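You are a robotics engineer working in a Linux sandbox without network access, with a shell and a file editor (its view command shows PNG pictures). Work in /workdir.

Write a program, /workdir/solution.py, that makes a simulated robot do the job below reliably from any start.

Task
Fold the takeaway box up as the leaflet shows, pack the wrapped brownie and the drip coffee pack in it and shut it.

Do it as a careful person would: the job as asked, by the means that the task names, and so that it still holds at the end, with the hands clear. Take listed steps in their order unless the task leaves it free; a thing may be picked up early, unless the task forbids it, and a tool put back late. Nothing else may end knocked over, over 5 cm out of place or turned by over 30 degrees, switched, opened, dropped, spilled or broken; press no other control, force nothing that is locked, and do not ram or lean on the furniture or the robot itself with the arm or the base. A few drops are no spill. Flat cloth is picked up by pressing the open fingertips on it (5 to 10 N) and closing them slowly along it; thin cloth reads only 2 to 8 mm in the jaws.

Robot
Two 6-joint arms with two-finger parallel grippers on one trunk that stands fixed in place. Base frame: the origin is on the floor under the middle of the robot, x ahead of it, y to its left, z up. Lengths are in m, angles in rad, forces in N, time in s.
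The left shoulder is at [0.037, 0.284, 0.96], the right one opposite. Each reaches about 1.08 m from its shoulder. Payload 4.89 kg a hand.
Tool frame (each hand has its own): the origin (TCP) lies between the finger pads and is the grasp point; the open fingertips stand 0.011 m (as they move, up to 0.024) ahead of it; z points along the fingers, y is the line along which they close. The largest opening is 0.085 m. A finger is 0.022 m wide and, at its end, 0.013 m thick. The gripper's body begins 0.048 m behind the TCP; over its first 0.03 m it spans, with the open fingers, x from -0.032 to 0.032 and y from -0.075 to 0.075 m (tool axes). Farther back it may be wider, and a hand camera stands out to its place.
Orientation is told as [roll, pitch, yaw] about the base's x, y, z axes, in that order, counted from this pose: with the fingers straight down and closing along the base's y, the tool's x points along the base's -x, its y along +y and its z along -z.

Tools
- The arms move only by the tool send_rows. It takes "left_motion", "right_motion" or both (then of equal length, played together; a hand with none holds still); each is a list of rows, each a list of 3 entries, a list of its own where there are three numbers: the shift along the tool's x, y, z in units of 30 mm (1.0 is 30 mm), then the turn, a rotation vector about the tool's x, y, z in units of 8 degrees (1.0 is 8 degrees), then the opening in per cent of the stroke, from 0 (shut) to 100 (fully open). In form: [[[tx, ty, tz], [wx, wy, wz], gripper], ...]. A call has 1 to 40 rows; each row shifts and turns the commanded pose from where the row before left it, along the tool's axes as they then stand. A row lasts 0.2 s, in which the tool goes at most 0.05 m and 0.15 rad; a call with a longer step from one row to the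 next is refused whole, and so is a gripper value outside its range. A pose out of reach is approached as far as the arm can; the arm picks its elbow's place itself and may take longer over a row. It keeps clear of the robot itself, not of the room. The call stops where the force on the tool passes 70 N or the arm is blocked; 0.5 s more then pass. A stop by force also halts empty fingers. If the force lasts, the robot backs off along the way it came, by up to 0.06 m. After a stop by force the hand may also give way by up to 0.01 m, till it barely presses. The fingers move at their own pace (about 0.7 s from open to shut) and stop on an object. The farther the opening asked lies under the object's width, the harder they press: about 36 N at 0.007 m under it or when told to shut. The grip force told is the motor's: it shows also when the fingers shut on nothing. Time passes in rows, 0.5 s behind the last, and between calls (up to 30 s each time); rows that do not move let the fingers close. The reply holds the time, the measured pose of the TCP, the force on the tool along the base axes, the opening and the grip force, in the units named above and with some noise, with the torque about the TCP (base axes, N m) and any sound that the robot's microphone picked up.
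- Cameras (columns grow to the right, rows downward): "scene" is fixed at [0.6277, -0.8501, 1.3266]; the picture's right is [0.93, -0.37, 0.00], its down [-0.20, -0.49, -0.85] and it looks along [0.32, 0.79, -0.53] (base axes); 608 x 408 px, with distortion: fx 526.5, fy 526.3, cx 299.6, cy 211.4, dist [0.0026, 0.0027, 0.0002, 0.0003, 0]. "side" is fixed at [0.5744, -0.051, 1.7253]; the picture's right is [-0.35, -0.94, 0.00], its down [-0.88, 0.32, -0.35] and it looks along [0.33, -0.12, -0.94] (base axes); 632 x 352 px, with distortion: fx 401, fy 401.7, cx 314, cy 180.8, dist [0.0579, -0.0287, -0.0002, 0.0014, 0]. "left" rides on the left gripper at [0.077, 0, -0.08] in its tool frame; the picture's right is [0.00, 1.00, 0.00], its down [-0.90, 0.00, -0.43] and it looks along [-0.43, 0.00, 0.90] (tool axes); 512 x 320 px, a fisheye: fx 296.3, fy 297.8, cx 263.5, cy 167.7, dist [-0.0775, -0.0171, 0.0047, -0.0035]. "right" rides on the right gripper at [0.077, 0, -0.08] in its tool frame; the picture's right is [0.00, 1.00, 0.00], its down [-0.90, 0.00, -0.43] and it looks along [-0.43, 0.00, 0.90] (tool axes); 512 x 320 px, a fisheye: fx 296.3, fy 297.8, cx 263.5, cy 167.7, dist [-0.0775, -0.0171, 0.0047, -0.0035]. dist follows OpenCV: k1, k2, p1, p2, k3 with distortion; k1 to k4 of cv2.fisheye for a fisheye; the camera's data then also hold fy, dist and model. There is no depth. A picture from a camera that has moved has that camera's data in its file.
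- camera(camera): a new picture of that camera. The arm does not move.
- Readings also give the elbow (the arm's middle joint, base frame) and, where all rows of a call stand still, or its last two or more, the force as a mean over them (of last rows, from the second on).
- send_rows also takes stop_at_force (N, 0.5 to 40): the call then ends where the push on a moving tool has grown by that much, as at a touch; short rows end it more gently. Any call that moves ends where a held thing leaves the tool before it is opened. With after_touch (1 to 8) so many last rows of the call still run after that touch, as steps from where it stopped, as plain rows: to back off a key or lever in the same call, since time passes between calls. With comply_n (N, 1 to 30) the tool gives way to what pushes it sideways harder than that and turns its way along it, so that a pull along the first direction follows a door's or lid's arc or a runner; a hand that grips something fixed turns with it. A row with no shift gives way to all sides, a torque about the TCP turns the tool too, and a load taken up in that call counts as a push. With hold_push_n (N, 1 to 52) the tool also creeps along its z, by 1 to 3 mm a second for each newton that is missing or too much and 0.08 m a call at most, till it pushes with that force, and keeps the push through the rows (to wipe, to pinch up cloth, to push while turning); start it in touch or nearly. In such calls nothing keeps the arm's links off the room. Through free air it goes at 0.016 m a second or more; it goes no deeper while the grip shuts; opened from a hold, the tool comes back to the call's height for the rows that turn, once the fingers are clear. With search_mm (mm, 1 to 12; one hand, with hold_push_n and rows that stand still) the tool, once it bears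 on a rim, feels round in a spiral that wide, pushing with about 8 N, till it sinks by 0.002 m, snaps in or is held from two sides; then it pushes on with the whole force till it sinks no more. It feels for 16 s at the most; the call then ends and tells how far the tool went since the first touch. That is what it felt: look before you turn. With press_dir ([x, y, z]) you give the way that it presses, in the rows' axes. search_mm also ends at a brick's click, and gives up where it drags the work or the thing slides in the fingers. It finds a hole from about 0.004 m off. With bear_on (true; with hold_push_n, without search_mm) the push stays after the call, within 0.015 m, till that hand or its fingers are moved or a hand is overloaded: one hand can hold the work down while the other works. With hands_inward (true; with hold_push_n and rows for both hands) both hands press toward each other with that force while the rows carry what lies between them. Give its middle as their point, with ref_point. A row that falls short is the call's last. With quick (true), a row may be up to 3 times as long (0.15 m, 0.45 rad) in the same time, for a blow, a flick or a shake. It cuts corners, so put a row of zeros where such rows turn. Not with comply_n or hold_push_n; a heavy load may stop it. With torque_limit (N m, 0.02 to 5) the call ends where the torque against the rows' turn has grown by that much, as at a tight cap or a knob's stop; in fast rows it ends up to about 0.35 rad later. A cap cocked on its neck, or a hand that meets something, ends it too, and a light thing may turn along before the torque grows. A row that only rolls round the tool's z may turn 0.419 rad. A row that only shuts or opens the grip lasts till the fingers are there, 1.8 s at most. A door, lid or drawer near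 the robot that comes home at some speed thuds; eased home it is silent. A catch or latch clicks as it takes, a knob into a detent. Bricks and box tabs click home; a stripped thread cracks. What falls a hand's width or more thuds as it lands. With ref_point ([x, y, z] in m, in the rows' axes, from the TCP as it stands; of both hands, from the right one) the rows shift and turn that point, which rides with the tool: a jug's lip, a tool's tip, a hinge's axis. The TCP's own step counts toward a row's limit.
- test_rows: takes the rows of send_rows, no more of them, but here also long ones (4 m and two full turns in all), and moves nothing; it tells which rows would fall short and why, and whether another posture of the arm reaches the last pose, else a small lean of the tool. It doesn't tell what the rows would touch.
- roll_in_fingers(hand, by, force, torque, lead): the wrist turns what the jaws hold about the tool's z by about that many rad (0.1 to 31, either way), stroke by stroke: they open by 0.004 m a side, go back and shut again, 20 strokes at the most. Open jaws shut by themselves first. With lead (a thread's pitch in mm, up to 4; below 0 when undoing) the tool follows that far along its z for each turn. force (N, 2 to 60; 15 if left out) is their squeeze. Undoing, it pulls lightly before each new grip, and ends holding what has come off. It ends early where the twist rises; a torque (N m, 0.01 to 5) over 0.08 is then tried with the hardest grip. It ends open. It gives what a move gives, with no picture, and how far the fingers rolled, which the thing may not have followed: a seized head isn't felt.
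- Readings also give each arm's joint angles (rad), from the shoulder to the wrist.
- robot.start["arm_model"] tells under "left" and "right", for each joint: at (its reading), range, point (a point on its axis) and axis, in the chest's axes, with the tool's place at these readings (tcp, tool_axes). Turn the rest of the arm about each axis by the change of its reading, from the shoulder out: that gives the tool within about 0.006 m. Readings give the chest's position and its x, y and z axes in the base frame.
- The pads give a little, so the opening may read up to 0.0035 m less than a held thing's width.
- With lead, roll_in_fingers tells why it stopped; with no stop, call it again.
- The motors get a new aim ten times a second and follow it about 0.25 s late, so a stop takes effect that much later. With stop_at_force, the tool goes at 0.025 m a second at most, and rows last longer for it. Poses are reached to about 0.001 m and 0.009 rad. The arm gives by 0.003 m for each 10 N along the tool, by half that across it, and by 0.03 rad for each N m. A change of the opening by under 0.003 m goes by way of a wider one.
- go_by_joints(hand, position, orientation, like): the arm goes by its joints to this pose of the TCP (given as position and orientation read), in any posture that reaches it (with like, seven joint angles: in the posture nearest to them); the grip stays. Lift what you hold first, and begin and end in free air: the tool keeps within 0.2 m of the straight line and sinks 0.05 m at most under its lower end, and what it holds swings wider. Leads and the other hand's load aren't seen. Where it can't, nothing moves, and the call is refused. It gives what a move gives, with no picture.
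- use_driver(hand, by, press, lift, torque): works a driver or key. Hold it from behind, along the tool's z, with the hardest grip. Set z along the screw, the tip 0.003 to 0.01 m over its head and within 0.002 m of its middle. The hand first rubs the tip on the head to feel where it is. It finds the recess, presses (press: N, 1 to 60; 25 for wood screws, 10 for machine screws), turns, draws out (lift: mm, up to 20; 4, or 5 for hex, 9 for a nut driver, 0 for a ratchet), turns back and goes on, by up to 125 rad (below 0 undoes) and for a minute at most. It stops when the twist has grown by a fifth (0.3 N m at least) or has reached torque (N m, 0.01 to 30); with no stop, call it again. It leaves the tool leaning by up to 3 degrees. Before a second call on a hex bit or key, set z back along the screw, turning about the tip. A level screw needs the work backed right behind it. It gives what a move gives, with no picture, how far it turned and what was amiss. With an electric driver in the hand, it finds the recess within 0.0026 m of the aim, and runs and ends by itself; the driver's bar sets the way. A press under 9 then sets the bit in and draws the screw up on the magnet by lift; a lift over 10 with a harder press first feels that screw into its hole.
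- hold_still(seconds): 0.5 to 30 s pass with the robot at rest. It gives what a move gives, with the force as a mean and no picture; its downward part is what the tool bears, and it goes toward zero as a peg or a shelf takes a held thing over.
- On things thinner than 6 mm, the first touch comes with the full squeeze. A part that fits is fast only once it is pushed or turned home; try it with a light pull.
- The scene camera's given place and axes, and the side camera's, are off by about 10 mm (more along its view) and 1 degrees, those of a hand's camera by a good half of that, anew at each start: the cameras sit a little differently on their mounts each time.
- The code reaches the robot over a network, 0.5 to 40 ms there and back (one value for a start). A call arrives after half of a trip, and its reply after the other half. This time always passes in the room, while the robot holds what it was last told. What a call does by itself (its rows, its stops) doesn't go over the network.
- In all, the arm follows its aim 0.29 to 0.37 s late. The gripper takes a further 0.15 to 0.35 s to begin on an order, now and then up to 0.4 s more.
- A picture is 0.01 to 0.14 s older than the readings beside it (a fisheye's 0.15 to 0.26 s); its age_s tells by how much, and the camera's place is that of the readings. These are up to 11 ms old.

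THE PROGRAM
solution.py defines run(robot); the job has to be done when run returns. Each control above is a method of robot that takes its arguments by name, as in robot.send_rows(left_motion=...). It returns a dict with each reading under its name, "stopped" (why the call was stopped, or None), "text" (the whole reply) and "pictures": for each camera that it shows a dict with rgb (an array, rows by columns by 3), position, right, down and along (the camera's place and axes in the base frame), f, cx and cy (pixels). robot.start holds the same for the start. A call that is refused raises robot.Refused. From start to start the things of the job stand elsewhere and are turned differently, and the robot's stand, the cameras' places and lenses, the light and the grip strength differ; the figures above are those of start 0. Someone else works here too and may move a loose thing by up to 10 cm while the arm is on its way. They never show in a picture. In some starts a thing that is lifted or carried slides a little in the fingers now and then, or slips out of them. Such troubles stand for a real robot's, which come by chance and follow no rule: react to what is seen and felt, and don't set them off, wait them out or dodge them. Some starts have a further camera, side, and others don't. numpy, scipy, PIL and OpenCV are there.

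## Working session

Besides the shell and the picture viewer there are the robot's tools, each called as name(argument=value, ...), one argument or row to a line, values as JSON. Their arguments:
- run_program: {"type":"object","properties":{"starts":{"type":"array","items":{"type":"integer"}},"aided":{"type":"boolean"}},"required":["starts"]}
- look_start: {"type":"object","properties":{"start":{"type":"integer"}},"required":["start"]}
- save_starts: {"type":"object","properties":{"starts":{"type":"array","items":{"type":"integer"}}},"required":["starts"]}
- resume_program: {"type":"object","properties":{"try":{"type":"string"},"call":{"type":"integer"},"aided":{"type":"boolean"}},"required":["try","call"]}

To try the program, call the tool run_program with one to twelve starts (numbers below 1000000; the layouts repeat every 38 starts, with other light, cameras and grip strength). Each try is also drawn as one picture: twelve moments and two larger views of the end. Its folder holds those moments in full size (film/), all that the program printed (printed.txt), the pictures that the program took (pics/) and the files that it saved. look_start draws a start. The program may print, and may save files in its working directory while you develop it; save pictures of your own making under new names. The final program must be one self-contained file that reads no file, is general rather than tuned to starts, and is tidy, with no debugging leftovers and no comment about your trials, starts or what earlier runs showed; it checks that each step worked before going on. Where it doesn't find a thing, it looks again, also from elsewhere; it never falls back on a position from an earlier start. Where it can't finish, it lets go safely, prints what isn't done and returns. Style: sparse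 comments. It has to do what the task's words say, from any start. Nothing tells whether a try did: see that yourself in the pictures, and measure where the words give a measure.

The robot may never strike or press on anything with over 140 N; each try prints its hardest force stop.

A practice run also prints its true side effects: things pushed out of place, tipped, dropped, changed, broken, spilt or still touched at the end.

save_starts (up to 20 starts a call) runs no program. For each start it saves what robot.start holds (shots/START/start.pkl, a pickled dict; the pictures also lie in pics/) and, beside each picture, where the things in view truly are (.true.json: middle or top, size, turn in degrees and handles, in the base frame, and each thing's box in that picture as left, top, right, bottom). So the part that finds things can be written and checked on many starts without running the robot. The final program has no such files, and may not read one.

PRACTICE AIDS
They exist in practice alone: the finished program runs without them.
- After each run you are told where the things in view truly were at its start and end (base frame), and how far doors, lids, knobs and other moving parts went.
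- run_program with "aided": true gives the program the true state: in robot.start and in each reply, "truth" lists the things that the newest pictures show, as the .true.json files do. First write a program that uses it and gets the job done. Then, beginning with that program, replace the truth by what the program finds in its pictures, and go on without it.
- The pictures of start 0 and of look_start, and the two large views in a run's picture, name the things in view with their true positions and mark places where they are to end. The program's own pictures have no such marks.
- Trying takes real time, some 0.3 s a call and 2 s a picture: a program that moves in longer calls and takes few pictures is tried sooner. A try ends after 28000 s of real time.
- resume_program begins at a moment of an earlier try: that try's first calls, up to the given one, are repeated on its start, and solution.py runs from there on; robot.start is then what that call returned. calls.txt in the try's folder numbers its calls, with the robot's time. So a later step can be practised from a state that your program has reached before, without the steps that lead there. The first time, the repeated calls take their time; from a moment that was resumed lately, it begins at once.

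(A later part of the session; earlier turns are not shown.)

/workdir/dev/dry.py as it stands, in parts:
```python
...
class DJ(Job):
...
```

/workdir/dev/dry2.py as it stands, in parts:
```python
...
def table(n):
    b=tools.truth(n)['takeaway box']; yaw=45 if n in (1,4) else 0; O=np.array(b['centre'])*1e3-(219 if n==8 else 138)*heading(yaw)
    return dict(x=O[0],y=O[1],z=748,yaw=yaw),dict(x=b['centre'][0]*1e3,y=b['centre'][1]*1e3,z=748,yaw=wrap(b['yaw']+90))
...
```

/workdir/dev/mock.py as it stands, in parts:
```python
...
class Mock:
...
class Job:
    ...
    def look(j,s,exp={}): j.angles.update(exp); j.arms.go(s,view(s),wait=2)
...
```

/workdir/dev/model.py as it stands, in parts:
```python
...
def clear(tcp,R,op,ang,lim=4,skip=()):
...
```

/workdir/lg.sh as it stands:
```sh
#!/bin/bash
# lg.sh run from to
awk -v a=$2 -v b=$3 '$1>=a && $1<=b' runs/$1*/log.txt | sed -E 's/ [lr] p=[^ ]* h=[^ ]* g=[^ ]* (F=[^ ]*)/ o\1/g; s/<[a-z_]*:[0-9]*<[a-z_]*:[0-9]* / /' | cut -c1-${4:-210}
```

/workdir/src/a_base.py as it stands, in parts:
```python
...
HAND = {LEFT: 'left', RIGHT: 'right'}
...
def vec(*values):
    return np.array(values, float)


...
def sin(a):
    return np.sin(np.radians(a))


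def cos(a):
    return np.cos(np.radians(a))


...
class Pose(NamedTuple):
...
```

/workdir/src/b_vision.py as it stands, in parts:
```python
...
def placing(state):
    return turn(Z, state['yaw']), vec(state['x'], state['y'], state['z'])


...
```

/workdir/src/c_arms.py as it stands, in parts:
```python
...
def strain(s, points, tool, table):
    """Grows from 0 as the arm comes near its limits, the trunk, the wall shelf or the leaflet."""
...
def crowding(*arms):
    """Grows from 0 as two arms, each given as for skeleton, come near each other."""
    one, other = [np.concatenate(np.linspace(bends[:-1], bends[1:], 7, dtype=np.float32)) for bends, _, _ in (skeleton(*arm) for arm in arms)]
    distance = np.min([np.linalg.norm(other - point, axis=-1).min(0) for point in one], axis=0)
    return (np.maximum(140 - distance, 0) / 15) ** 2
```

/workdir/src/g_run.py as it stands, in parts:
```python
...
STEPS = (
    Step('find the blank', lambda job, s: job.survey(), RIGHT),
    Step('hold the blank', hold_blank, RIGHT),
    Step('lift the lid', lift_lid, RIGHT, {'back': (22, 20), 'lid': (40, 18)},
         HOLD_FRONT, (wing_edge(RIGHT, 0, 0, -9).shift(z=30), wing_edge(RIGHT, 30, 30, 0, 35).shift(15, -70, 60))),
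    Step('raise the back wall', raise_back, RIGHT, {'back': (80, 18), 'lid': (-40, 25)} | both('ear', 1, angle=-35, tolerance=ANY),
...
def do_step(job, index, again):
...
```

```bash
cd /workdir; cut -c1-150 runs/070_start1/printed.txt | head -22; awk '$1>=13 && $1<=84' runs/070_start1/log.txt | sed -E 's/<[a-z_]*:[0-9]*<[a-z_]*:[0-9]* / /' | cut -c1-170
```

```text
== 0 find the blank (call 0)
#12 t=16 survey at 630,-205,45 err [0.3, -1.0, 0.5, 0.4] cof[4, 1, 0] bro[1, 7, 2] 
table {'x': 535, 'y': -304, 'z': 748, 'yaw': 46} mounts [-4.1, -1.4, 7.7, 0.2, 0.2, 0.4, -0.0, 0.7, -5.5, 3.7, -0.3, -0.3, 0.3, 0.0] ['coffee', 'brown
== 1 hold the blank (call 12)
#19 t=29 look 0.85 at 630,-205,45 err [1.2, -0.7, 0.5, 0.3] cof[4, 1, 0] bro[1, 7, 2] 
== 2 lift the lid (call 19)
#37 t=58 look 0.75 at 630,-206,45 err [0.5, -0.7, -0.0, 0.1] cof[4, 1, 0] bro[1, 7, 2] back=22/22 lid=41/39
== 3 raise the back wall (call 37)
#47 t=76 look 0.62 at 581,-200,32 err [0.4, 0.2, -0.0, -0.1] cof[5, 4, 1] bro[-2, -14, 8] back=20/20 lid=38/38
#55 t=87 look 0.66 at 581,-200,32 err [0.8, -0.1, -0.0, -0.1] cof[5, 4, 1] bro[-2, -14, 8] back=19/20 lid=39/38
#60 t=97 look 0.61 at 571,-193,28 err [0.9, 0.5, -0.0, 0.6] cof[5, 4, 1] bro[1, -23, 7] back=19/19 lid=39/38
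#68 t=108 look 0.64 at 570,-194,28 err [-0.1, -0.6, -0.0, 0.5] cof[5, 4, 1] bro[1, -24, 7] back=20/19 lid=38/38
#73 t=117 look 0.61 at 566,-190,26 err [0.4, -0.1, 0.1, 0.7] cof[5, 4, 1] bro[1, -28, 5] back=19/19 lid=38/38
#81 t=127 look 0.64 at 566,-190,26 err [-0.1, -0.3, 0.1, 0.7] cof[5, 4, 1] bro[1, -29, 5] back=20/19 lid=38/38
While trying to raise the back wall: a hand was stopped: stopped in row 10 (left hand): the force on the tool passed its limit at 91 N (the readings a
   withdraw at call 82 ['raise_back:947', 'arrive:401', 'go:398', 'move:392']
#87 t=135 look 0.62 at 565,-189,26 err [0.2, 0.1, -0.0, 0.7] cof[5, 4, 1] bro[2, -30, 5] back=20/19 lid=36/37 eBL=-3/0
#94 t=146 look 0.63 at 566,-189,26 err [0.5, -0.5, -0.0, 0.6] cof[5, 4, 1] bro[2, -30, 5] back=19/19 lid=37/37 eBL=-1/0
While trying to raise the back wall: a hand was stopped: stopped in row 10 (left hand): the force on the tool passed its limit at 119 N (the readings 
   withdraw at call 95 ['raise_back:947', 'arrive:401', 'go:398', 'move:392']
#100 t=153 look 0.63 at 563,-187,25 err [-0.5, -0.3, 0.2, 0.2] cof[5, 4, 1] bro[3, -33, 5] back=20/19 lid=36/37 eBL=-2/0 eBR=1/0
#107 t=163 look 0.63 at 563,-187,25 err [-0.2, 0.5, 0.2, 0.2] cof[5, 4, 1] bro[3, -33, 5] back=20/19 lid=37/37 eBL=-1/0 eBR=0/0
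13 t=21 hold:814 l* p=[-27,-18,28] h=12.9 g=85.3/0 F=[0,0,0] r p=[-12,-147,180] h=145.4 g=85.2/0 F=[0,-1,0]   
14 t=22 hold:814 l* p=[-28,-20,28] h=12.8 g=85.3/0 F=[1,0,0] r p=[-12,-147,180] h=145.4 g=85.2/0 F=[-1,0,-1]   
15 t=24 touch:409 l* p=[-29,-20,17] h=2.3 g=85.3/0 F=[0,-1,0] r p=[-12,-147,180] h=145.4 g=85.2/0 F=[-1,1,0]  stopped in row 6 (left hand): the force on the tool changed 
16 t=26 push:412 l* p=[-29,-20,16] h=1.3 g=85.6/1 F=[4,12,40] r p=[-12,-146,181] h=146.3 g=85.2/0 F=[-1,0,0]   
17 t=27 push:412 l* p=[-29,-19,16] h=1.1 g=86.3/0 F=[0,1,38] r p=[-12,-146,181] h=146.1 g=85.2/0 F=[-1,0,0]   
18 t=29 look:741 l p=[-29,-19,16] h=1.1 g=86.3/1 F=[0,0,37] r* p=[-27,-149,193] h=157.6 g=85.2/0 F=[1,1,0]   
20 t=32 lift_edge:890 l p=[-30,-19,17] h=1.6 g=86.3/1 F=[-1,-1,38] r* p=[191,-102,59] h=34.5 g=0.0/18 F=[0,-1,1]   
21 t=34 lift_edge:892 l p=[-30,-19,17] h=1.6 g=86.3/1 F=[0,0,38] r* p=[190,-103,31] h=6.6 g=0.0/19 F=[0,0,1]   
22 t=34 lift_edge:892 l p=[-30,-19,17] h=1.6 g=86.3/0 F=[-1,0,39] r* p=[192,-103,31] h=6.2 g=0.0/18 F=[-1,0,0]   
23 t=36 lift_edge:893 l p=[-30,-19,17] h=1.5 g=86.3/1 F=[0,0,38] r* p=[190,-103,25] h=0.5 g=0.0/18 F=[1,1,2]   
24 t=37 lift_edge:896 l p=[-30,-19,17] h=1.5 g=86.3/1 F=[-1,0,39] r* p=[183,-102,25] h=0.3 g=0.0/19 F=[2,0,3]   
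25 t=38 lift_edge:896 l p=[-30,-19,17] h=1.5 g=86.3/1 F=[-2,0,38] r* p=[181,-102,25] h=0.3 g=0.0/14 F=[7,-1,4]   
26 t=38 lift_edge:896 l p=[-30,-19,17] h=1.5 g=86.3/1 F=[-1,0,38] r* p=[181,-102,25] h=0.4 g=0.0/14 F=[13,-1,1]   
27 t=39 lift_edge:899 l p=[-30,-19,17] h=1.5 g=86.3/1 F=[-1,0,39] r* p=[181,-103,27] h=2.5 g=0.0/14 F=[10,-2,0]   
28 t=40 lift_edge:899 l p=[-30,-19,17] h=1.5 g=86.3/1 F=[-1,0,39] r* p=[180,-102,33] h=8.7 g=0.0/15 F=[12,-3,0] wR=2,back=2,lid=2  
29 t=41 lift_edge:899 l p=[-30,-19,17] h=1.3 g=86.3/1 F=[-1,-1,39] r* p=[179,-103,38] h=13.5 g=0.0/14 F=[11,0,1] wR=2,back=3,lid=4  
30 t=42 lift_edge:899 l p=[-31,-19,17] h=1.3 g=86.3/1 F=[-1,0,39] r* p=[178,-103,46] h=20.9 g=0.0/14 F=[12,-3,1] wR=4,back=5,lid=7  
31 t=44 lift_edge:903 l p=[-31,-19,17] h=1.3 g=86.3/1 F=[-2,-1,40] r* p=[160,-103,77] h=51.9 g=0.0/19 F=[7,0,2] wR=13,back=2,lid=38  
32 t=46 lift_lid:936 l p=[-31,-19,17] h=1.2 g=86.3/0 F=[-2,1,39] r* p=[191,-105,37] h=13.5 g=0.0/19 F=[0,0,0] lid=14  
33 t=47 lift_lid:937 l p=[-31,-19,17] h=1.2 g=86.3/1 F=[-3,1,39] r* p=[177,-105,35] h=11.6 g=0.0/14 F=[13,-2,3] lid=15  
34 t=53 lift_lid:938 l p=[-31,-19,17] h=1.2 g=86.3/2 F=[-3,1,40] r* p=[34,-105,117] h=93.5 g=0.0/18 F=[2,1,1] wR=10,back=54,lid=82  
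35 t=56 lift_lid:939 l p=[-31,-19,17] h=1.2 g=86.3/1 F=[-2,1,40] r* p=[155,-175,161] h=137.2 g=0.0/19 F=[1,-1,0] back=22,wR=1,lid=39  
36 t=58 look:741 l p=[-31,-19,17] h=1.2 g=86.3/1 F=[-1,1,39] r* p=[-26,-149,192] h=156.8 g=85.3/0 F=[0,0,0] back=22,lid=39  
38 t=65 push:412 l* p=[-63,56,16] h=-0.0 g=86.1/1 F=[3,-7,20] r p=[-24,-149,192] h=156.4 g=85.3/0 F=[-1,0,0] back=20,lid=38  
39 t=67 push:412 l* p=[-27,-18,16] h=-0.2 g=87.3/2 F=[4,1,41] r p=[94,-185,192] h=156.8 g=85.3/0 F=[1,0,0] back=20,lid=38  
40 t=68 push:412 l* p=[-27,-18,16] h=-0.2 g=87.3/3 F=[3,-2,40] r p=[94,-186,192] h=156.8 g=85.3/0 F=[0,0,0] back=20,lid=38  
41 t=69 push:412 l* p=[-27,-18,16] h=-0.2 g=87.3/2 F=[0,0,39] r p=[94,-186,193] h=156.9 g=85.3/0 F=[0,0,1] back=20,lid=38  
42 t=71 look:741 l p=[-27,-18,16] h=-0.1 g=87.3/2 F=[1,0,39] r* p=[-28,-148,195] h=159.4 g=85.3/0 F=[0,0,0] back=20,lid=38  
44 t=73 look:741 l p=[-27,-18,16] h=-0.2 g=87.3/2 F=[0,0,39] r* p=[-75,-175,269] h=236.3 g=85.3/0 F=[0,0,0] back=20,lid=38  
46 t=76 look:741 l p=[-27,-18,16] h=-0.2 g=87.3/2 F=[0,0,39] r* p=[29,-201,227] h=183.9 g=85.3/0 F=[1,0,0] back=20,lid=38  
48 t=78 lift:426 l* p=[-36,11,35] h=19.9 g=85.2/0 F=[0,0,1] r p=[-19,-183,226] h=183.4 g=85.3/0 F=[1,0,0] back=20,lid=38  
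49 t=80 hold:814 l* p=[-28,-19,27] h=12.3 g=85.2/0 F=[0,-1,0] r p=[-19,-183,226] h=183.4 g=85.3/0 F=[0,0,0] back=20,lid=38  
50 t=80 hold:814 l* p=[-28,-20,26] h=11.1 g=85.2/0 F=[0,0,0] r p=[-19,-183,226] h=183.4 g=85.3/0 F=[0,0,0] back=20,lid=38  
51 t=82 touch:409 l* p=[-29,-20,18] h=2.8 g=85.2/0 F=[0,-1,1] r p=[-19,-183,226] h=183.5 g=85.3/0 F=[0,-1,0] back=20,lid=38 stopped in row 6 (left hand): the force on the
52 t=84 push:412 l* p=[-28,-20,17] h=1.7 g=86.0/1 F=[1,10,40] r p=[-20,-183,227] h=184.1 g=85.3/0 F=[0,1,0] back=20,lid=38  
53 t=86 push:412 l* p=[-28,-20,17] h=1.7 g=86.0/1 F=[0,2,39] r p=[-20,-183,227] h=184.0 g=85.3/0 F=[1,1,0] back=20,lid=38  
54 t=87 look:741 l p=[-28,-20,17] h=1.7 g=86.0/0 F=[0,2,39] r* p=[-28,-147,192] h=155.9 g=85.3/0 F=[0,0,-1] back=20,lid=38  
56 t=93 push:412 l* p=[-36,5,16] h=-0.1 g=86.3/0 F=[3,-6,20] r p=[-27,-148,191] h=155.4 g=85.3/0 F=[1,0,0] back=19,lid=38  
57 t=94 push:412 l* p=[-26,-21,16] h=-0.7 g=86.9/1 F=[4,-2,39] r p=[14,-168,191] h=155.7 g=85.3/0 F=[-1,-1,0] back=19,lid=38  
58 t=96 push:412 l* p=[-26,-22,16] h=-0.4 g=86.9/2 F=[0,-1,39] r p=[14,-168,191] h=155.7 g=85.3/0 F=[1,-1,0] back=19,lid=38  
59 t=97 look:741 l p=[-26,-22,16] h=-0.3 g=87.3/2 F=[0,-2,40] r* p=[-27,-147,191] h=155.7 g=85.3/0 F=[0,0,0] back=19,lid=38  
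61 t=99 lift:426 l* p=[-29,-6,32] h=17.4 g=85.3/0 F=[-1,0,0] r p=[-47,-134,191] h=155.2 g=85.3/0 F=[0,0,-1] back=19,lid=38  
62 t=100 hold:814 l* p=[-28,-20,28] h=12.8 g=85.3/0 F=[0,0,0] r p=[-47,-134,191] h=155.2 g=85.3/0 F=[0,-1,-1] back=19,lid=38  
63 t=101 hold:814 l* p=[-28,-20,27] h=12.1 g=85.3/0 F=[0,0,0] r p=[-47,-134,191] h=155.2 g=85.3/0 F=[0,0,0] back=19,lid=38  
64 t=103 touch:409 l* p=[-29,-19,18] h=2.9 g=85.3/0 F=[0,-1,1] r p=[-47,-134,191] h=155.2 g=85.3/0 F=[0,0,0] back=19,lid=38 stopped in row 6 (left hand): the force on the
65 t=105 push:412 l* p=[-29,-19,17] h=1.9 g=85.6/0 F=[0,9,40] r p=[-48,-133,191] h=155.7 g=85.3/0 F=[0,1,1] back=19,lid=38  
66 t=106 push:412 l* p=[-29,-19,17] h=1.7 g=85.6/0 F=[2,0,38] r p=[-48,-134,191] h=155.5 g=85.3/0 F=[0,0,0] back=19,lid=38  
67 t=108 look:741 l p=[-29,-19,17] h=1.7 g=85.6/1 F=[2,0,38] r* p=[-29,-148,193] h=157.2 g=85.3/0 F=[0,0,0] back=19,lid=38  
69 t=112 push:412 l* p=[-32,-7,16] h=-0.0 g=86.5/1 F=[2,-7,19] r p=[-28,-148,192] h=156.8 g=85.3/0 F=[-1,0,0] back=19,lid=38  
70 t=114 push:412 l* p=[-28,-20,16] h=-0.4 g=86.7/2 F=[3,-3,41] r p=[-7,-159,193] h=157.1 g=85.3/0 F=[0,0,0] back=19,lid=38  
71 t=115 push:412 l* p=[-28,-20,16] h=-0.2 g=86.7/2 F=[0,-1,38] r p=[-7,-159,193] h=157.2 g=85.3/0 F=[-1,0,0] back=19,lid=38  
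72 t=117 look:741 l p=[-28,-20,16] h=-0.1 g=87.0/2 F=[0,0,39] r* p=[-27,-149,191] h=155.4 g=85.3/0 F=[0,-1,0] back=19,lid=38  
74 t=119 lift:426 l* p=[-30,-10,34] h=19.0 g=85.3/0 F=[-1,0,0] r p=[-41,-141,191] h=155.2 g=85.3/0 F=[-1,-1,0] back=19,lid=38  
75 t=120 hold:814 l* p=[-28,-21,27] h=11.5 g=85.3/0 F=[1,0,1] r p=[-41,-141,191] h=155.3 g=85.3/0 F=[0,0,0] back=19,lid=38  
76 t=121 hold:814 l* p=[-28,-21,27] h=11.6 g=85.3/0 F=[0,0,0] r p=[-41,-141,191] h=155.2 g=85.3/0 F=[-1,-1,0] back=19,lid=38  
77 t=122 touch:409 l* p=[-28,-21,18] h=2.7 g=85.3/0 F=[0,0,0] r p=[-41,-141,191] h=155.3 g=85.3/0 F=[1,0,0] back=19,lid=38 stopped in row 6 (left hand): the force on the 
78 t=125 push:412 l* p=[-28,-21,17] h=1.8 g=85.5/1 F=[0,9,39] r p=[-41,-141,192] h=155.9 g=85.3/0 F=[0,1,0] back=19,lid=38  
79 t=126 push:412 l* p=[-28,-21,17] h=1.5 g=85.5/1 F=[2,1,40] r p=[-41,-141,191] h=155.7 g=85.3/0 F=[1,0,0] back=19,lid=38  
80 t=127 look:741 l p=[-28,-21,17] h=1.5 g=85.5/0 F=[2,1,39] r* p=[-29,-150,193] h=156.9 g=85.3/0 F=[0,0,0] back=19,lid=38  
82 t=130 raise_back:947 l p=[-29,-18,17] h=2.1 g=86.1/1 F=[-4,1,8] r* p=[120,-193,107] h=67.4 g=85.3/0 F=[0,0,0] back=19,wR=1,lid=37 stopped in row 10 (left hand): the fo
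84 t=131 let_go:439 l p=[-29,-19,17] h=2.2 g=86.1/1 F=[-3,1,7] r* p=[119,-195,106] h=66.9 g=85.3/0 F=[0,0,1] back=19,wR=1,lid=37  right hand out of reach, approached as f
```

View /workdir/runs/070_start1/film.png

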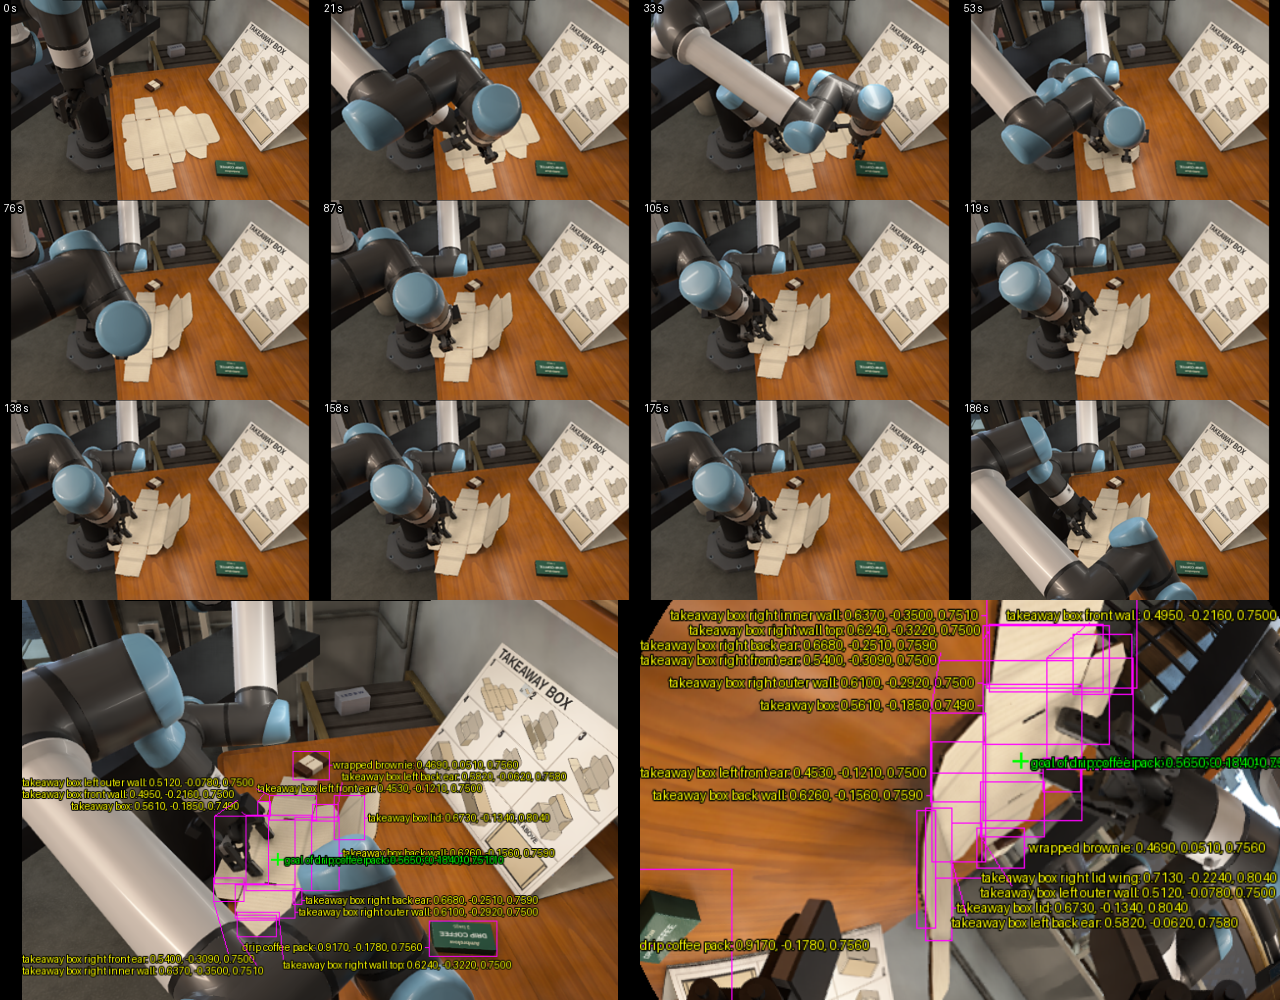

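```bash
cd /workdir; for r in "20 26" "51 58" "65 71" "78 84" "162 166" "193 198" "206 212" "262 268" "316 318"; do set -- $r; awk -v a=$1 -v b=$2 '$1>=a && $1<=b' runs/070_start16/log.txt | sed -E 's/<[a-z_]*:[0-9]*<[a-z_]*:[0-9]* / /' | cut -c1-128; echo; done; grep '^317' runs/070_start16/log.txt | cut -c150-; cat runs/070_start8/printed.txt | head -5; awk '$1>=13 && $1<=30' runs/070_start8/log.txt | sed -E 's/<[a-z_]*:[0-9]*<[a-z_]*:[0-9]* / /' | cut -c1-128
```

```text
20 t=34 push:412 l* p=[-85,-33,16] h=1.0 g=86.6/1 F=[6,1,17] r p=[-27,-148,195] h=159.4 g=85.3/0 F=[0,0,1]   
21 t=36 push:412 l* p=[-29,-18,16] h=0.2 g=86.6/2 F=[2,5,40] r p=[44,-124,195] h=159.8 g=85.3/0 F=[0,0,0]   
22 t=37 push:412 l* p=[-29,-18,16] h=0.4 g=86.6/2 F=[1,2,39] r p=[44,-124,195] h=159.8 g=85.3/0 F=[-1,-1,0]   
23 t=39 look:741 l p=[-29,-18,16] h=0.5 g=86.6/1 F=[0,2,40] r* p=[-29,-148,195] h=158.9 g=85.3/0 F=[0,1,0]   
25 t=40 lift:426 l* p=[-34,-24,34] h=18.8 g=85.1/0 F=[0,0,0] r p=[-39,-156,194] h=158.5 g=85.3/0 F=[0,0,0]   
26 t=41 hold:814 l* p=[-29,-20,27] h=12.0 g=85.1/0 F=[-1,0,1] r p=[-40,-156,194] h=158.6 g=85.3/0 F=[1,1,0]   

51 t=80 push:412 l* p=[-17,-24,16] h=0.4 g=87.3/2 F=[-7,0,20] r p=[-23,-149,190] h=154.3 g=85.3/0 F=[0,0,0] back=18,lid=41  
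52 t=82 push:412 l* p=[-28,-21,15] h=0.1 g=87.3/2 F=[-12,0,40] r p=[-15,-145,191] h=154.8 g=85.3/0 F=[0,-1,0] back=18,lid=41  
53 t=83 push:412 l* p=[-28,-20,15] h=0.1 g=87.3/2 F=[3,-1,38] r p=[-15,-145,190] h=154.5 g=85.3/0 F=[0,0,0] back=18,lid=41  
54 t=84 push:412 l* p=[-28,-21,15] h=0.2 g=87.3/2 F=[-2,1,40] r p=[-15,-145,190] h=154.6 g=85.3/0 F=[0,0,1] back=18,lid=41  
55 t=86 look:741 l p=[-28,-21,15] h=0.2 g=87.3/2 F=[-2,0,40] r* p=[-27,-149,191] h=155.4 g=85.3/0 F=[0,0,0] back=18,lid=41  
57 t=88 lift:426 l* p=[-22,-23,34] h=18.8 g=85.3/0 F=[0,0,0] r p=[-36,-151,191] h=154.8 g=85.3/0 F=[-1,0,0] back=18,lid=40,wR=1 
58 t=89 hold:814 l* p=[-27,-20,26] h=11.2 g=85.3/0 F=[1,0,-1] r p=[-36,-151,191] h=154.8 g=85.3/0 F=[0,0,-1] back=18,lid=40,wR=1

65 t=100 push:412 l* p=[-21,-23,16] h=1.1 g=87.3/2 F=[-7,2,21] r p=[-26,-149,192] h=156.0 g=85.3/0 F=[0,1,0] back=18,lid=40  
66 t=102 push:412 l* p=[-30,-20,16] h=0.7 g=87.5/2 F=[-8,0,41] r p=[-20,-146,192] h=156.4 g=85.3/0 F=[0,0,0] back=18,lid=40  
67 t=103 push:412 l* p=[-30,-20,16] h=0.6 g=87.5/2 F=[-2,-1,40] r p=[-19,-146,192] h=156.3 g=85.3/0 F=[0,0,0] back=18,lid=40  
68 t=105 look:741 l p=[-30,-20,16] h=0.6 g=87.5/2 F=[-3,1,39] r* p=[-27,-149,193] h=156.8 g=85.3/0 F=[0,0,0] back=18,lid=40  
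70 t=107 lift:426 l* p=[-25,-20,34] h=18.6 g=85.1/0 F=[0,0,-1] r p=[-33,-150,192] h=155.7 g=85.3/0 F=[0,0,-1] back=18,lid=40,wR=
71 t=108 hold:814 l* p=[-28,-20,26] h=11.2 g=85.1/0 F=[1,0,0] r p=[-33,-150,192] h=155.7 g=85.3/0 F=[0,1,0] back=18,lid=40,wR=1 

78 t=119 push:412 l* p=[-23,-25,16] h=0.7 g=87.4/2 F=[-4,1,20] r p=[-26,-150,192] h=155.7 g=85.3/0 F=[0,0,1] back=18,lid=40,wR=1
79 t=121 push:412 l* p=[-31,-22,16] h=0.4 g=87.4/2 F=[-10,0,40] r p=[-21,-147,192] h=156.1 g=85.3/0 F=[-1,0,0] back=18,lid=40,wR
80 t=122 push:412 l* p=[-31,-22,16] h=0.4 g=87.4/2 F=[0,-1,39] r p=[-21,-147,192] h=155.9 g=85.3/0 F=[0,0,0] back=18,lid=40,wR=1
81 t=123 look:741 l p=[-31,-22,16] h=0.3 g=87.4/2 F=[0,0,39] r* p=[-28,-149,193] h=157.1 g=85.3/0 F=[0,-1,0] back=18,lid=40  
83 t=125 lift:426 l* p=[-27,-24,33] h=18.0 g=85.3/0 F=[0,0,0] r p=[-32,-151,192] h=156.5 g=85.3/0 F=[1,0,0] back=18,lid=40,wR=1 
84 t=126 hold:814 l* p=[-28,-20,27] h=11.4 g=85.3/0 F=[0,0,0] r p=[-32,-151,192] h=156.5 g=85.3/0 F=[0,1,0] back=18,lid=40,wR=1 

162 t=278 lift:426 l* p=[0,81,14] h=3.0 g=85.6/0 F=[1,1,2] r p=[-27,-150,192] h=156.8 g=85.5/0 F=[0,0,0] eBL=-34,eFL=-40,front=8
163 t=279 let_go:439 l* p=[0,80,89] h=78.4 g=85.6/0 F=[0,0,0] r p=[-27,-150,192] h=156.8 g=85.5/0 F=[0,0,0] eBL=-34,eFL=-40,back
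164 t=281 look:741 l* p=[-28,151,193] h=157.1 g=85.6/0 F=[0,0,0] r p=[-27,-150,192] h=156.7 g=85.5/0 F=[0,0,0] eFR=90,eFL=-40,eB
166 t=285 hold:814 l p=[-26,149,193] h=157.0 g=85.6/0 F=[0,-1,-1] r* p=[-2,-82,25] h=13.6 g=85.5/0 F=[1,0,0] eFR=90,eBR=90,front

193 t=343 push:412 l p=[-26,148,192] h=156.5 g=85.3/0 F=[0,1,0] r* p=[1,-88,12] h=0.3 g=86.9/2 F=[-3,7,18] eFR=90,eBR=89,front=8
194 t=345 push:412 l p=[-34,157,193] h=156.9 g=85.3/0 F=[0,0,-1] r* p=[-3,-79,12] h=-0.3 g=86.9/2 F=[-9,5,36] eFR=90,eBR=89,fron
195 t=346 push:412 l p=[-34,157,192] h=156.7 g=85.3/0 F=[0,-1,-1] r* p=[-3,-78,12] h=0.0 g=86.9/2 F=[1,0,34] eFR=90,eBR=89,front
196 t=347 look:741 l* p=[-27,149,192] h=156.1 g=85.3/0 F=[0,0,-1] r p=[-3,-78,12] h=0.0 g=86.9/2 F=[1,2,34] eFR=90,eBR=89,front=
198 t=351 square_walls:1002 l* p=[-80,52,65] h=38.0 g=0.0/16 F=[1,0,1] r p=[0,-85,12] h=0.0 g=87.1/2 F=[0,1,33] eFR=90,eBR=89,eF

206 t=369 push:412 l p=[-26,148,193] h=157.0 g=85.0/0 F=[0,0,1] r* p=[0,-89,12] h=0.3 g=86.7/1 F=[-2,8,21] eFR=90,eBR=89,front=9
207 t=370 push:412 l p=[-33,154,193] h=157.4 g=85.0/0 F=[0,0,0] r* p=[-3,-83,12] h=-0.2 g=86.7/2 F=[-8,6,35] eFR=90,eBR=89,front
208 t=371 push:412 l p=[-33,153,193] h=157.3 g=85.0/0 F=[0,1,-1] r* p=[-3,-82,12] h=0.0 g=87.2/2 F=[2,4,33] eFR=90,eBR=89,front=
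209 t=373 push:412 l p=[-33,154,193] h=157.3 g=85.0/0 F=[0,0,0] r* p=[-3,-81,12] h=0.3 g=87.2/2 F=[-2,1,34] eFR=90,eBR=89,front=
210 t=374 look:741 l* p=[-27,149,192] h=156.9 g=85.0/0 F=[0,0,0] r p=[-3,-81,12] h=0.3 g=87.2/2 F=[-2,1,35] eFR=90,eBR=89,front=
212 t=376 lift:426 l p=[-22,145,192] h=156.0 g=85.0/0 F=[-1,0,0] r* p=[-4,-86,34] h=23.0 g=84.9/0 F=[1,0,0] eFR=90,eBR=89,front=

262 t=466 let_go:432 l p=[-27,148,191] h=155.2 g=85.3/0 F=[0,0,0] r* p=[1,-82,12] h=1.1 g=86.0/1 F=[-1,0,32] eFR=90,eBR=89,front
263 t=467 touch:409 l p=[-26,148,191] h=155.3 g=85.3/0 F=[0,0,-1] r* p=[1,-82,12] h=1.2 g=86.0/2 F=[0,1,28] eFR=90,eBR=89,front=
264 t=468 grip:405 l p=[-26,148,191] h=155.3 g=85.3/0 F=[0,-1,1] r* p=[1,-82,12] h=1.2 g=86.0/1 F=[0,1,29] eFR=90,eBR=89,front=9
265 t=470 let_go:439 l p=[-26,148,191] h=154.9 g=85.3/0 F=[0,-1,-1] r* p=[0,-83,73] h=61.9 g=85.2/0 F=[0,0,-1] eFR=90,eBR=89,fro
266 t=472 look:741 l p=[-26,148,191] h=155.2 g=85.3/0 F=[0,0,0] r* p=[-29,-145,192] h=156.4 g=85.2/0 F=[0,-1,0] tL=81,wL=1,oL=90
268 t=475 take_wall:1078 l* p=[-26,85,105] h=80.0 g=30.5/0 F=[-1,0,-1] r p=[-29,-142,192] h=156.2 g=85.2/0 F=[1,0,1] tL=81,eFL=8

316 t=563 fold_flap:1091 l p=[-14,85,44] h=18.0 g=9.6/20 F=[2,-3,12] r* p=[139,-131,126] h=78.6 g=70.3/0 F=[0,-1,1] iL=98,eFL=89
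317 t=564 fold_flap:1092 l p=[-14,85,44] h=18.0 g=9.6/20 F=[-1,-1,14] r* p=[140,-121,126] h=78.4 g=70.3/0 F=[1,-1,1] iL=98,eFL=8

eFL=89,oL=90,tL=83,eBL=89,front=91,wL=1,back=89,lid=-39,eBR=89  right hand out of reach, approached as far as the arm can: row 2 (row 2: joint 3 at its end (1 is at the shoulder); short by 0.011 m and 0.017 rad)
== 0 find the blank (call 0)
#12 t=16 survey at 833,3,-131 err [-0.0, 0.9, 1.5, -0.1] cof[-1, 0, -1] 
table {'x': 613, 'y': 3, 'z': 750, 'yaw': 0} mounts [-8.7, 3.7, -0.5, -0.4, 0.1, -0.3, 0.2, 7.3, 1.4, 2.7, -0.0, 0.6, -0.3, -0.1] ['coffee']
== 1 hold the blank (call 12)
#20 t=34 look 0.72 at 832,4,-131 err [0.3, 0.2, 1.5, -0.2] cof[-1, 0, -1] 
13 t=23 hold:814 l* p=[-1,1,23] h=12.0 g=85.4/0 F=[0,1,1] r p=[240,27,179] h=144.2 g=85.4/0 F=[0,0,0]   
14 t=24 hold:814 l* p=[-1,1,23] h=11.9 g=85.4/0 F=[0,0,0] r p=[240,27,179] h=144.1 g=85.4/0 F=[0,1,0]   
15 t=26 touch:409 l* p=[-1,0,12] h=1.2 g=85.4/0 F=[0,0,1] r p=[240,27,179] h=144.1 g=85.4/0 F=[0,1,1]  stopped in row 6 (left ha
16 t=28 push:412 l* p=[-1,0,12] h=0.8 g=85.7/0 F=[2,-6,21] r p=[240,27,180] h=144.6 g=85.4/0 F=[0,0,0]   
17 t=30 push:412 l* p=[0,0,12] h=0.6 g=85.7/0 F=[0,5,20] r p=[240,27,179] h=144.4 g=85.4/0 F=[0,0,0]   
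18 t=31 push:412 l* p=[-1,0,12] h=0.6 g=85.7/0 F=[-1,-2,20] r p=[240,27,180] h=144.5 g=85.4/0 F=[0,1,1]   
19 t=34 look:741 l p=[0,0,12] h=0.6 g=85.7/0 F=[1,-1,20] r* p=[136,60,183] h=142.6 g=85.4/0 F=[0,0,1]   
21 t=43 push:412 l* p=[103,-39,11] h=-0.3 g=87.9/0 F=[-6,3,20] r p=[135,61,184] h=144.1 g=85.4/0 F=[0,1,0]   
22 t=45 push:412 l* p=[120,-47,11] h=-0.1 g=87.9/1 F=[-6,2,20] r p=[135,61,184] h=144.0 g=85.4/0 F=[0,0,1]   
23 t=46 push:412 l* p=[-1,1,11] h=-0.1 g=87.9/1 F=[4,3,20] r p=[88,-63,184] h=144.1 g=85.4/0 F=[0,1,0]   
24 t=48 push:412 l* p=[-1,1,11] h=-0.2 g=87.9/1 F=[1,2,21] r p=[88,-63,184] h=144.1 g=85.4/0 F=[1,0,1]   
25 t=48 let_go:432 l* p=[-1,1,11] h=-0.2 g=87.9/1 F=[1,3,19] r p=[88,-63,184] h=144.1 g=85.4/0 F=[0,1,0]   
26 t=50 touch:409 l* p=[-1,1,11] h=0.1 g=87.9/1 F=[1,4,13] r p=[88,-63,185] h=144.2 g=85.4/0 F=[0,-1,0]   
27 t=51 grip:405 l* p=[-1,1,11] h=0.2 g=87.9/1 F=[2,1,13] r p=[88,-63,185] h=144.2 g=85.4/0 F=[0,0,-1]   
28 t=52 let_go:439 l* p=[-3,-1,78] h=66.9 g=85.4/0 F=[0,0,0] r p=[88,-63,184] h=143.9 g=85.4/0 F=[1,0,-1]   
29 t=56 look:741 l* p=[-27,151,193] h=157.4 g=85.4/0 F=[-1,0,1] r p=[88,-62,184] h=144.0 g=85.4/0 F=[0,0,-1]   
```

View /workdir/runs/070_start8/film.png

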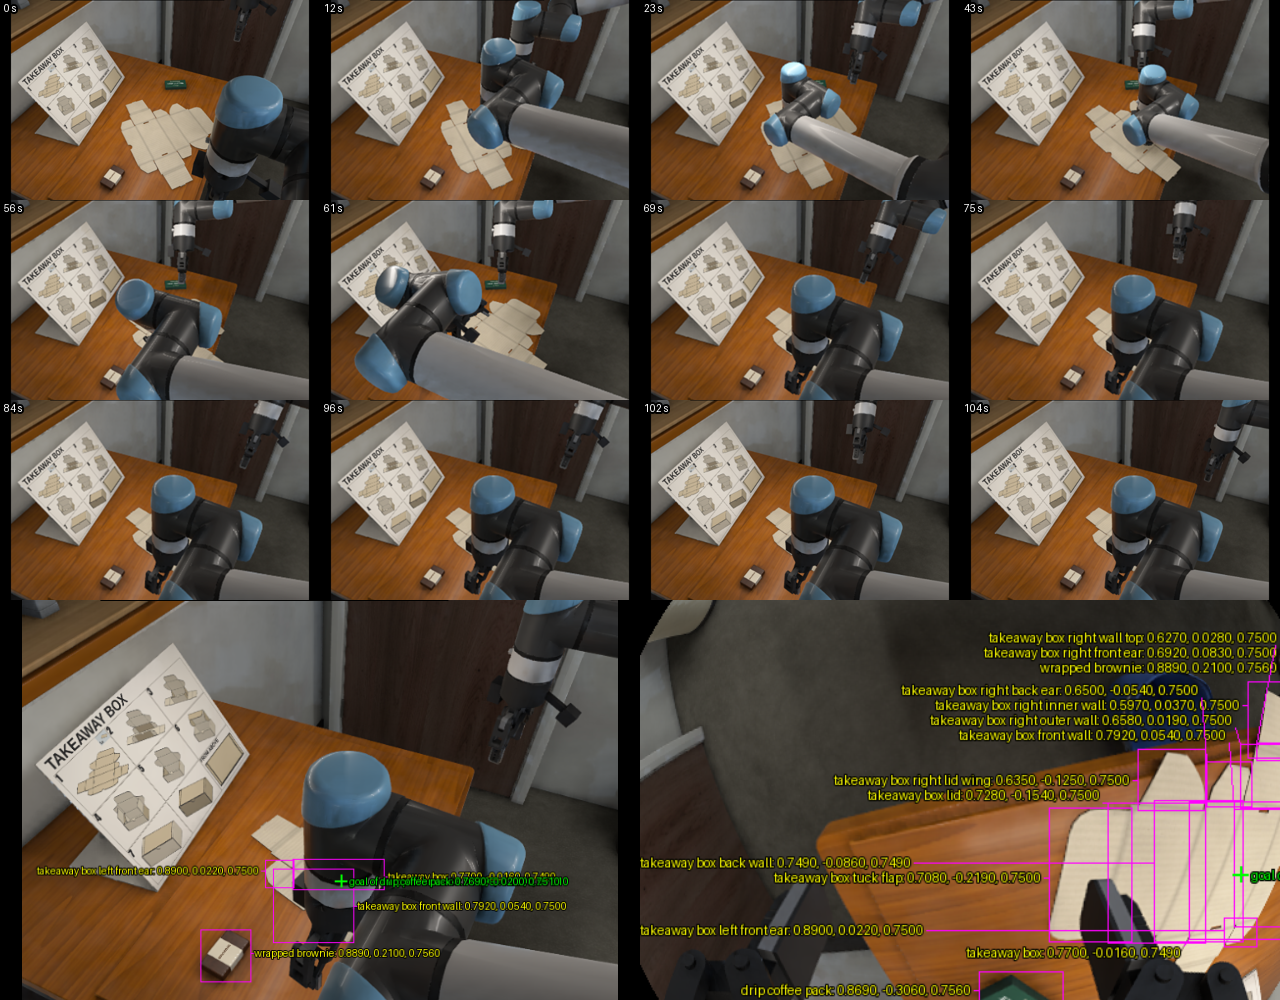

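```bash
cd /workdir; grep -E "^#3(15|33)" runs/070_start16/printed.txt | cut -c1-140; ./lg.sh 070_start16 334 336 100; cat > dev/scan8.py <<'E'
import sys; sys.path[:0]=['/workdir','/workdir/dev']
import dry2
from dry2 import *
M=np.diag([1.,-1,1])
def mir(P): return Pose(M@P.p,M@P.R@M,P.gap)
m=Mock(); j=DJ(m)
for s in HAND: j.look(s)
m.log.clear()
for i,st in enumerate(STEPS):
    m.tag=st.words
    if i and not st.words.startswith('pack'): do_step(j,i,False)
G=vec(*product(range(70,160,12),range(-160,201,20),range(-50,41,6)))
def cost(T,what,mirror):
    L=[x for x in m.log if x[0]==what and not x[3].startswith(('look','park'))]
    L=[x for i,x in enumerate(L) if (i%5==0 or i+1==len(L) or L[i+1][3]!=x[3])]
    ax,O=placing(T); C=O+(G*(1,1,0))@ax.T; Q=Rotation.from_rotvec(np.outer(G[:,2]+T['yaw'],Z),degrees=True).as_matrix(); c=[]
    for _,P,mv,w in L:
        if w.startswith(('hold','let_go')) or 'hold' in w: continue
        if mirror: P={-s:mir(p) for s,p in P.items()}; mv=[-s for s in mv]
        W={s:(s,C+Q@P[s].p,Q@P[s].R[:,2]) for s in HAND}
        c.append(np.max([S.strain(*W[s],T) for s in HAND],0)+crowding(*W.values()))
    return np.max(c,0)
marg=G[:,0]-44*cos(G[:,2])-88*np.abs(sin(G[:,2]))
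res={}
for n in (1,4,0,2,8):
    T,b=table(n); ax,O=placing(T); now=np.r_[((placing(b)[1]-O)@ax)[:2],b['yaw']-T['yaw']]; k=np.linalg.norm((G-now)/(1,1,.5),axis=1).argmin()
    print('layout',n,np.round(now),T)
    for st in STEPS[2:]:
        if st.words.startswith(('pack','free')): continue
        cs=[cost(T,st.words,mi)+np.maximum(25-marg,0) for mi in (0,1)]; res[n,st.words]=cs
        print(f'  {st.words:22}',' | '.join(f'now {c[k]:6.1f} ok {(c<1).sum():4} best {c.min():.1f} {G[c.argmin()].astype(int)}' for c in cs),flush=True)
import pickle; pickle.dump((G,res),open('dev/scan8.pkl','wb'))
E
time python3 dev/scan8.py
```

```text
#315 t=559 look 0.82 at 746,-10,-7 err [0.2, 0.2, 0.2, -0.0] cof[2, 0, 0] bro[3, 5, 0] front=91/91 back=87/89 lid=-53/-39 eFL=90/89 eBL=83/8
#333 t=586 look 0.83 at 747,-9,-7 err [0.1, -0.6, 0.2, -0.2] cof[2, 0, 0] bro[3, 5, 0] front=91/91 back=91/89 lid=-44/-39 eFL=90/89 eBL=83/8
334 t=589 fold_flap:1091 oF=[-3,-1,12] r* p=[127,-130,146] h=102.6 g=70.4/0 F=[0,0,-1] eFL=89,iL=98,
335 t=591 fold_flap:1092 oF=[1,-1,10] r* p=[125,-68,149] h=105.8 g=70.4/0 F=[0,-1,0] eFL=89,iL=98,tL
336 t=594 grip:405 oF=[1,0,12] r* p=[125,-68,149] h=126.4 g=2.6/15 F=[1,0,-1] eFL=89,iL=98,tL=83,oL=Traceback (most recent call last):
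  File "/workdir/dev/scan8.py", line 7, in <module>
    for s in HAND: j.look(s)
                   ~~~~~~^^^
  File "/workdir/dev/dry.py", line 29, in look
    def look(j,s,exp=None,*a): j.box|=exp or {}; j.arms.go(s,j.view(s),wait=2); return j.box
                                                             ~~~~~~^^^
  File "/workdir/src/e_job.py", line 55, in view
    yaw = self.table['yaw'] - self.box['yaw']
          ~~~~~~~~~~^^^^^^^
KeyError: 'yaw'

real	0m0.949s
user	0m0.652s
sys	0m0.275s
```

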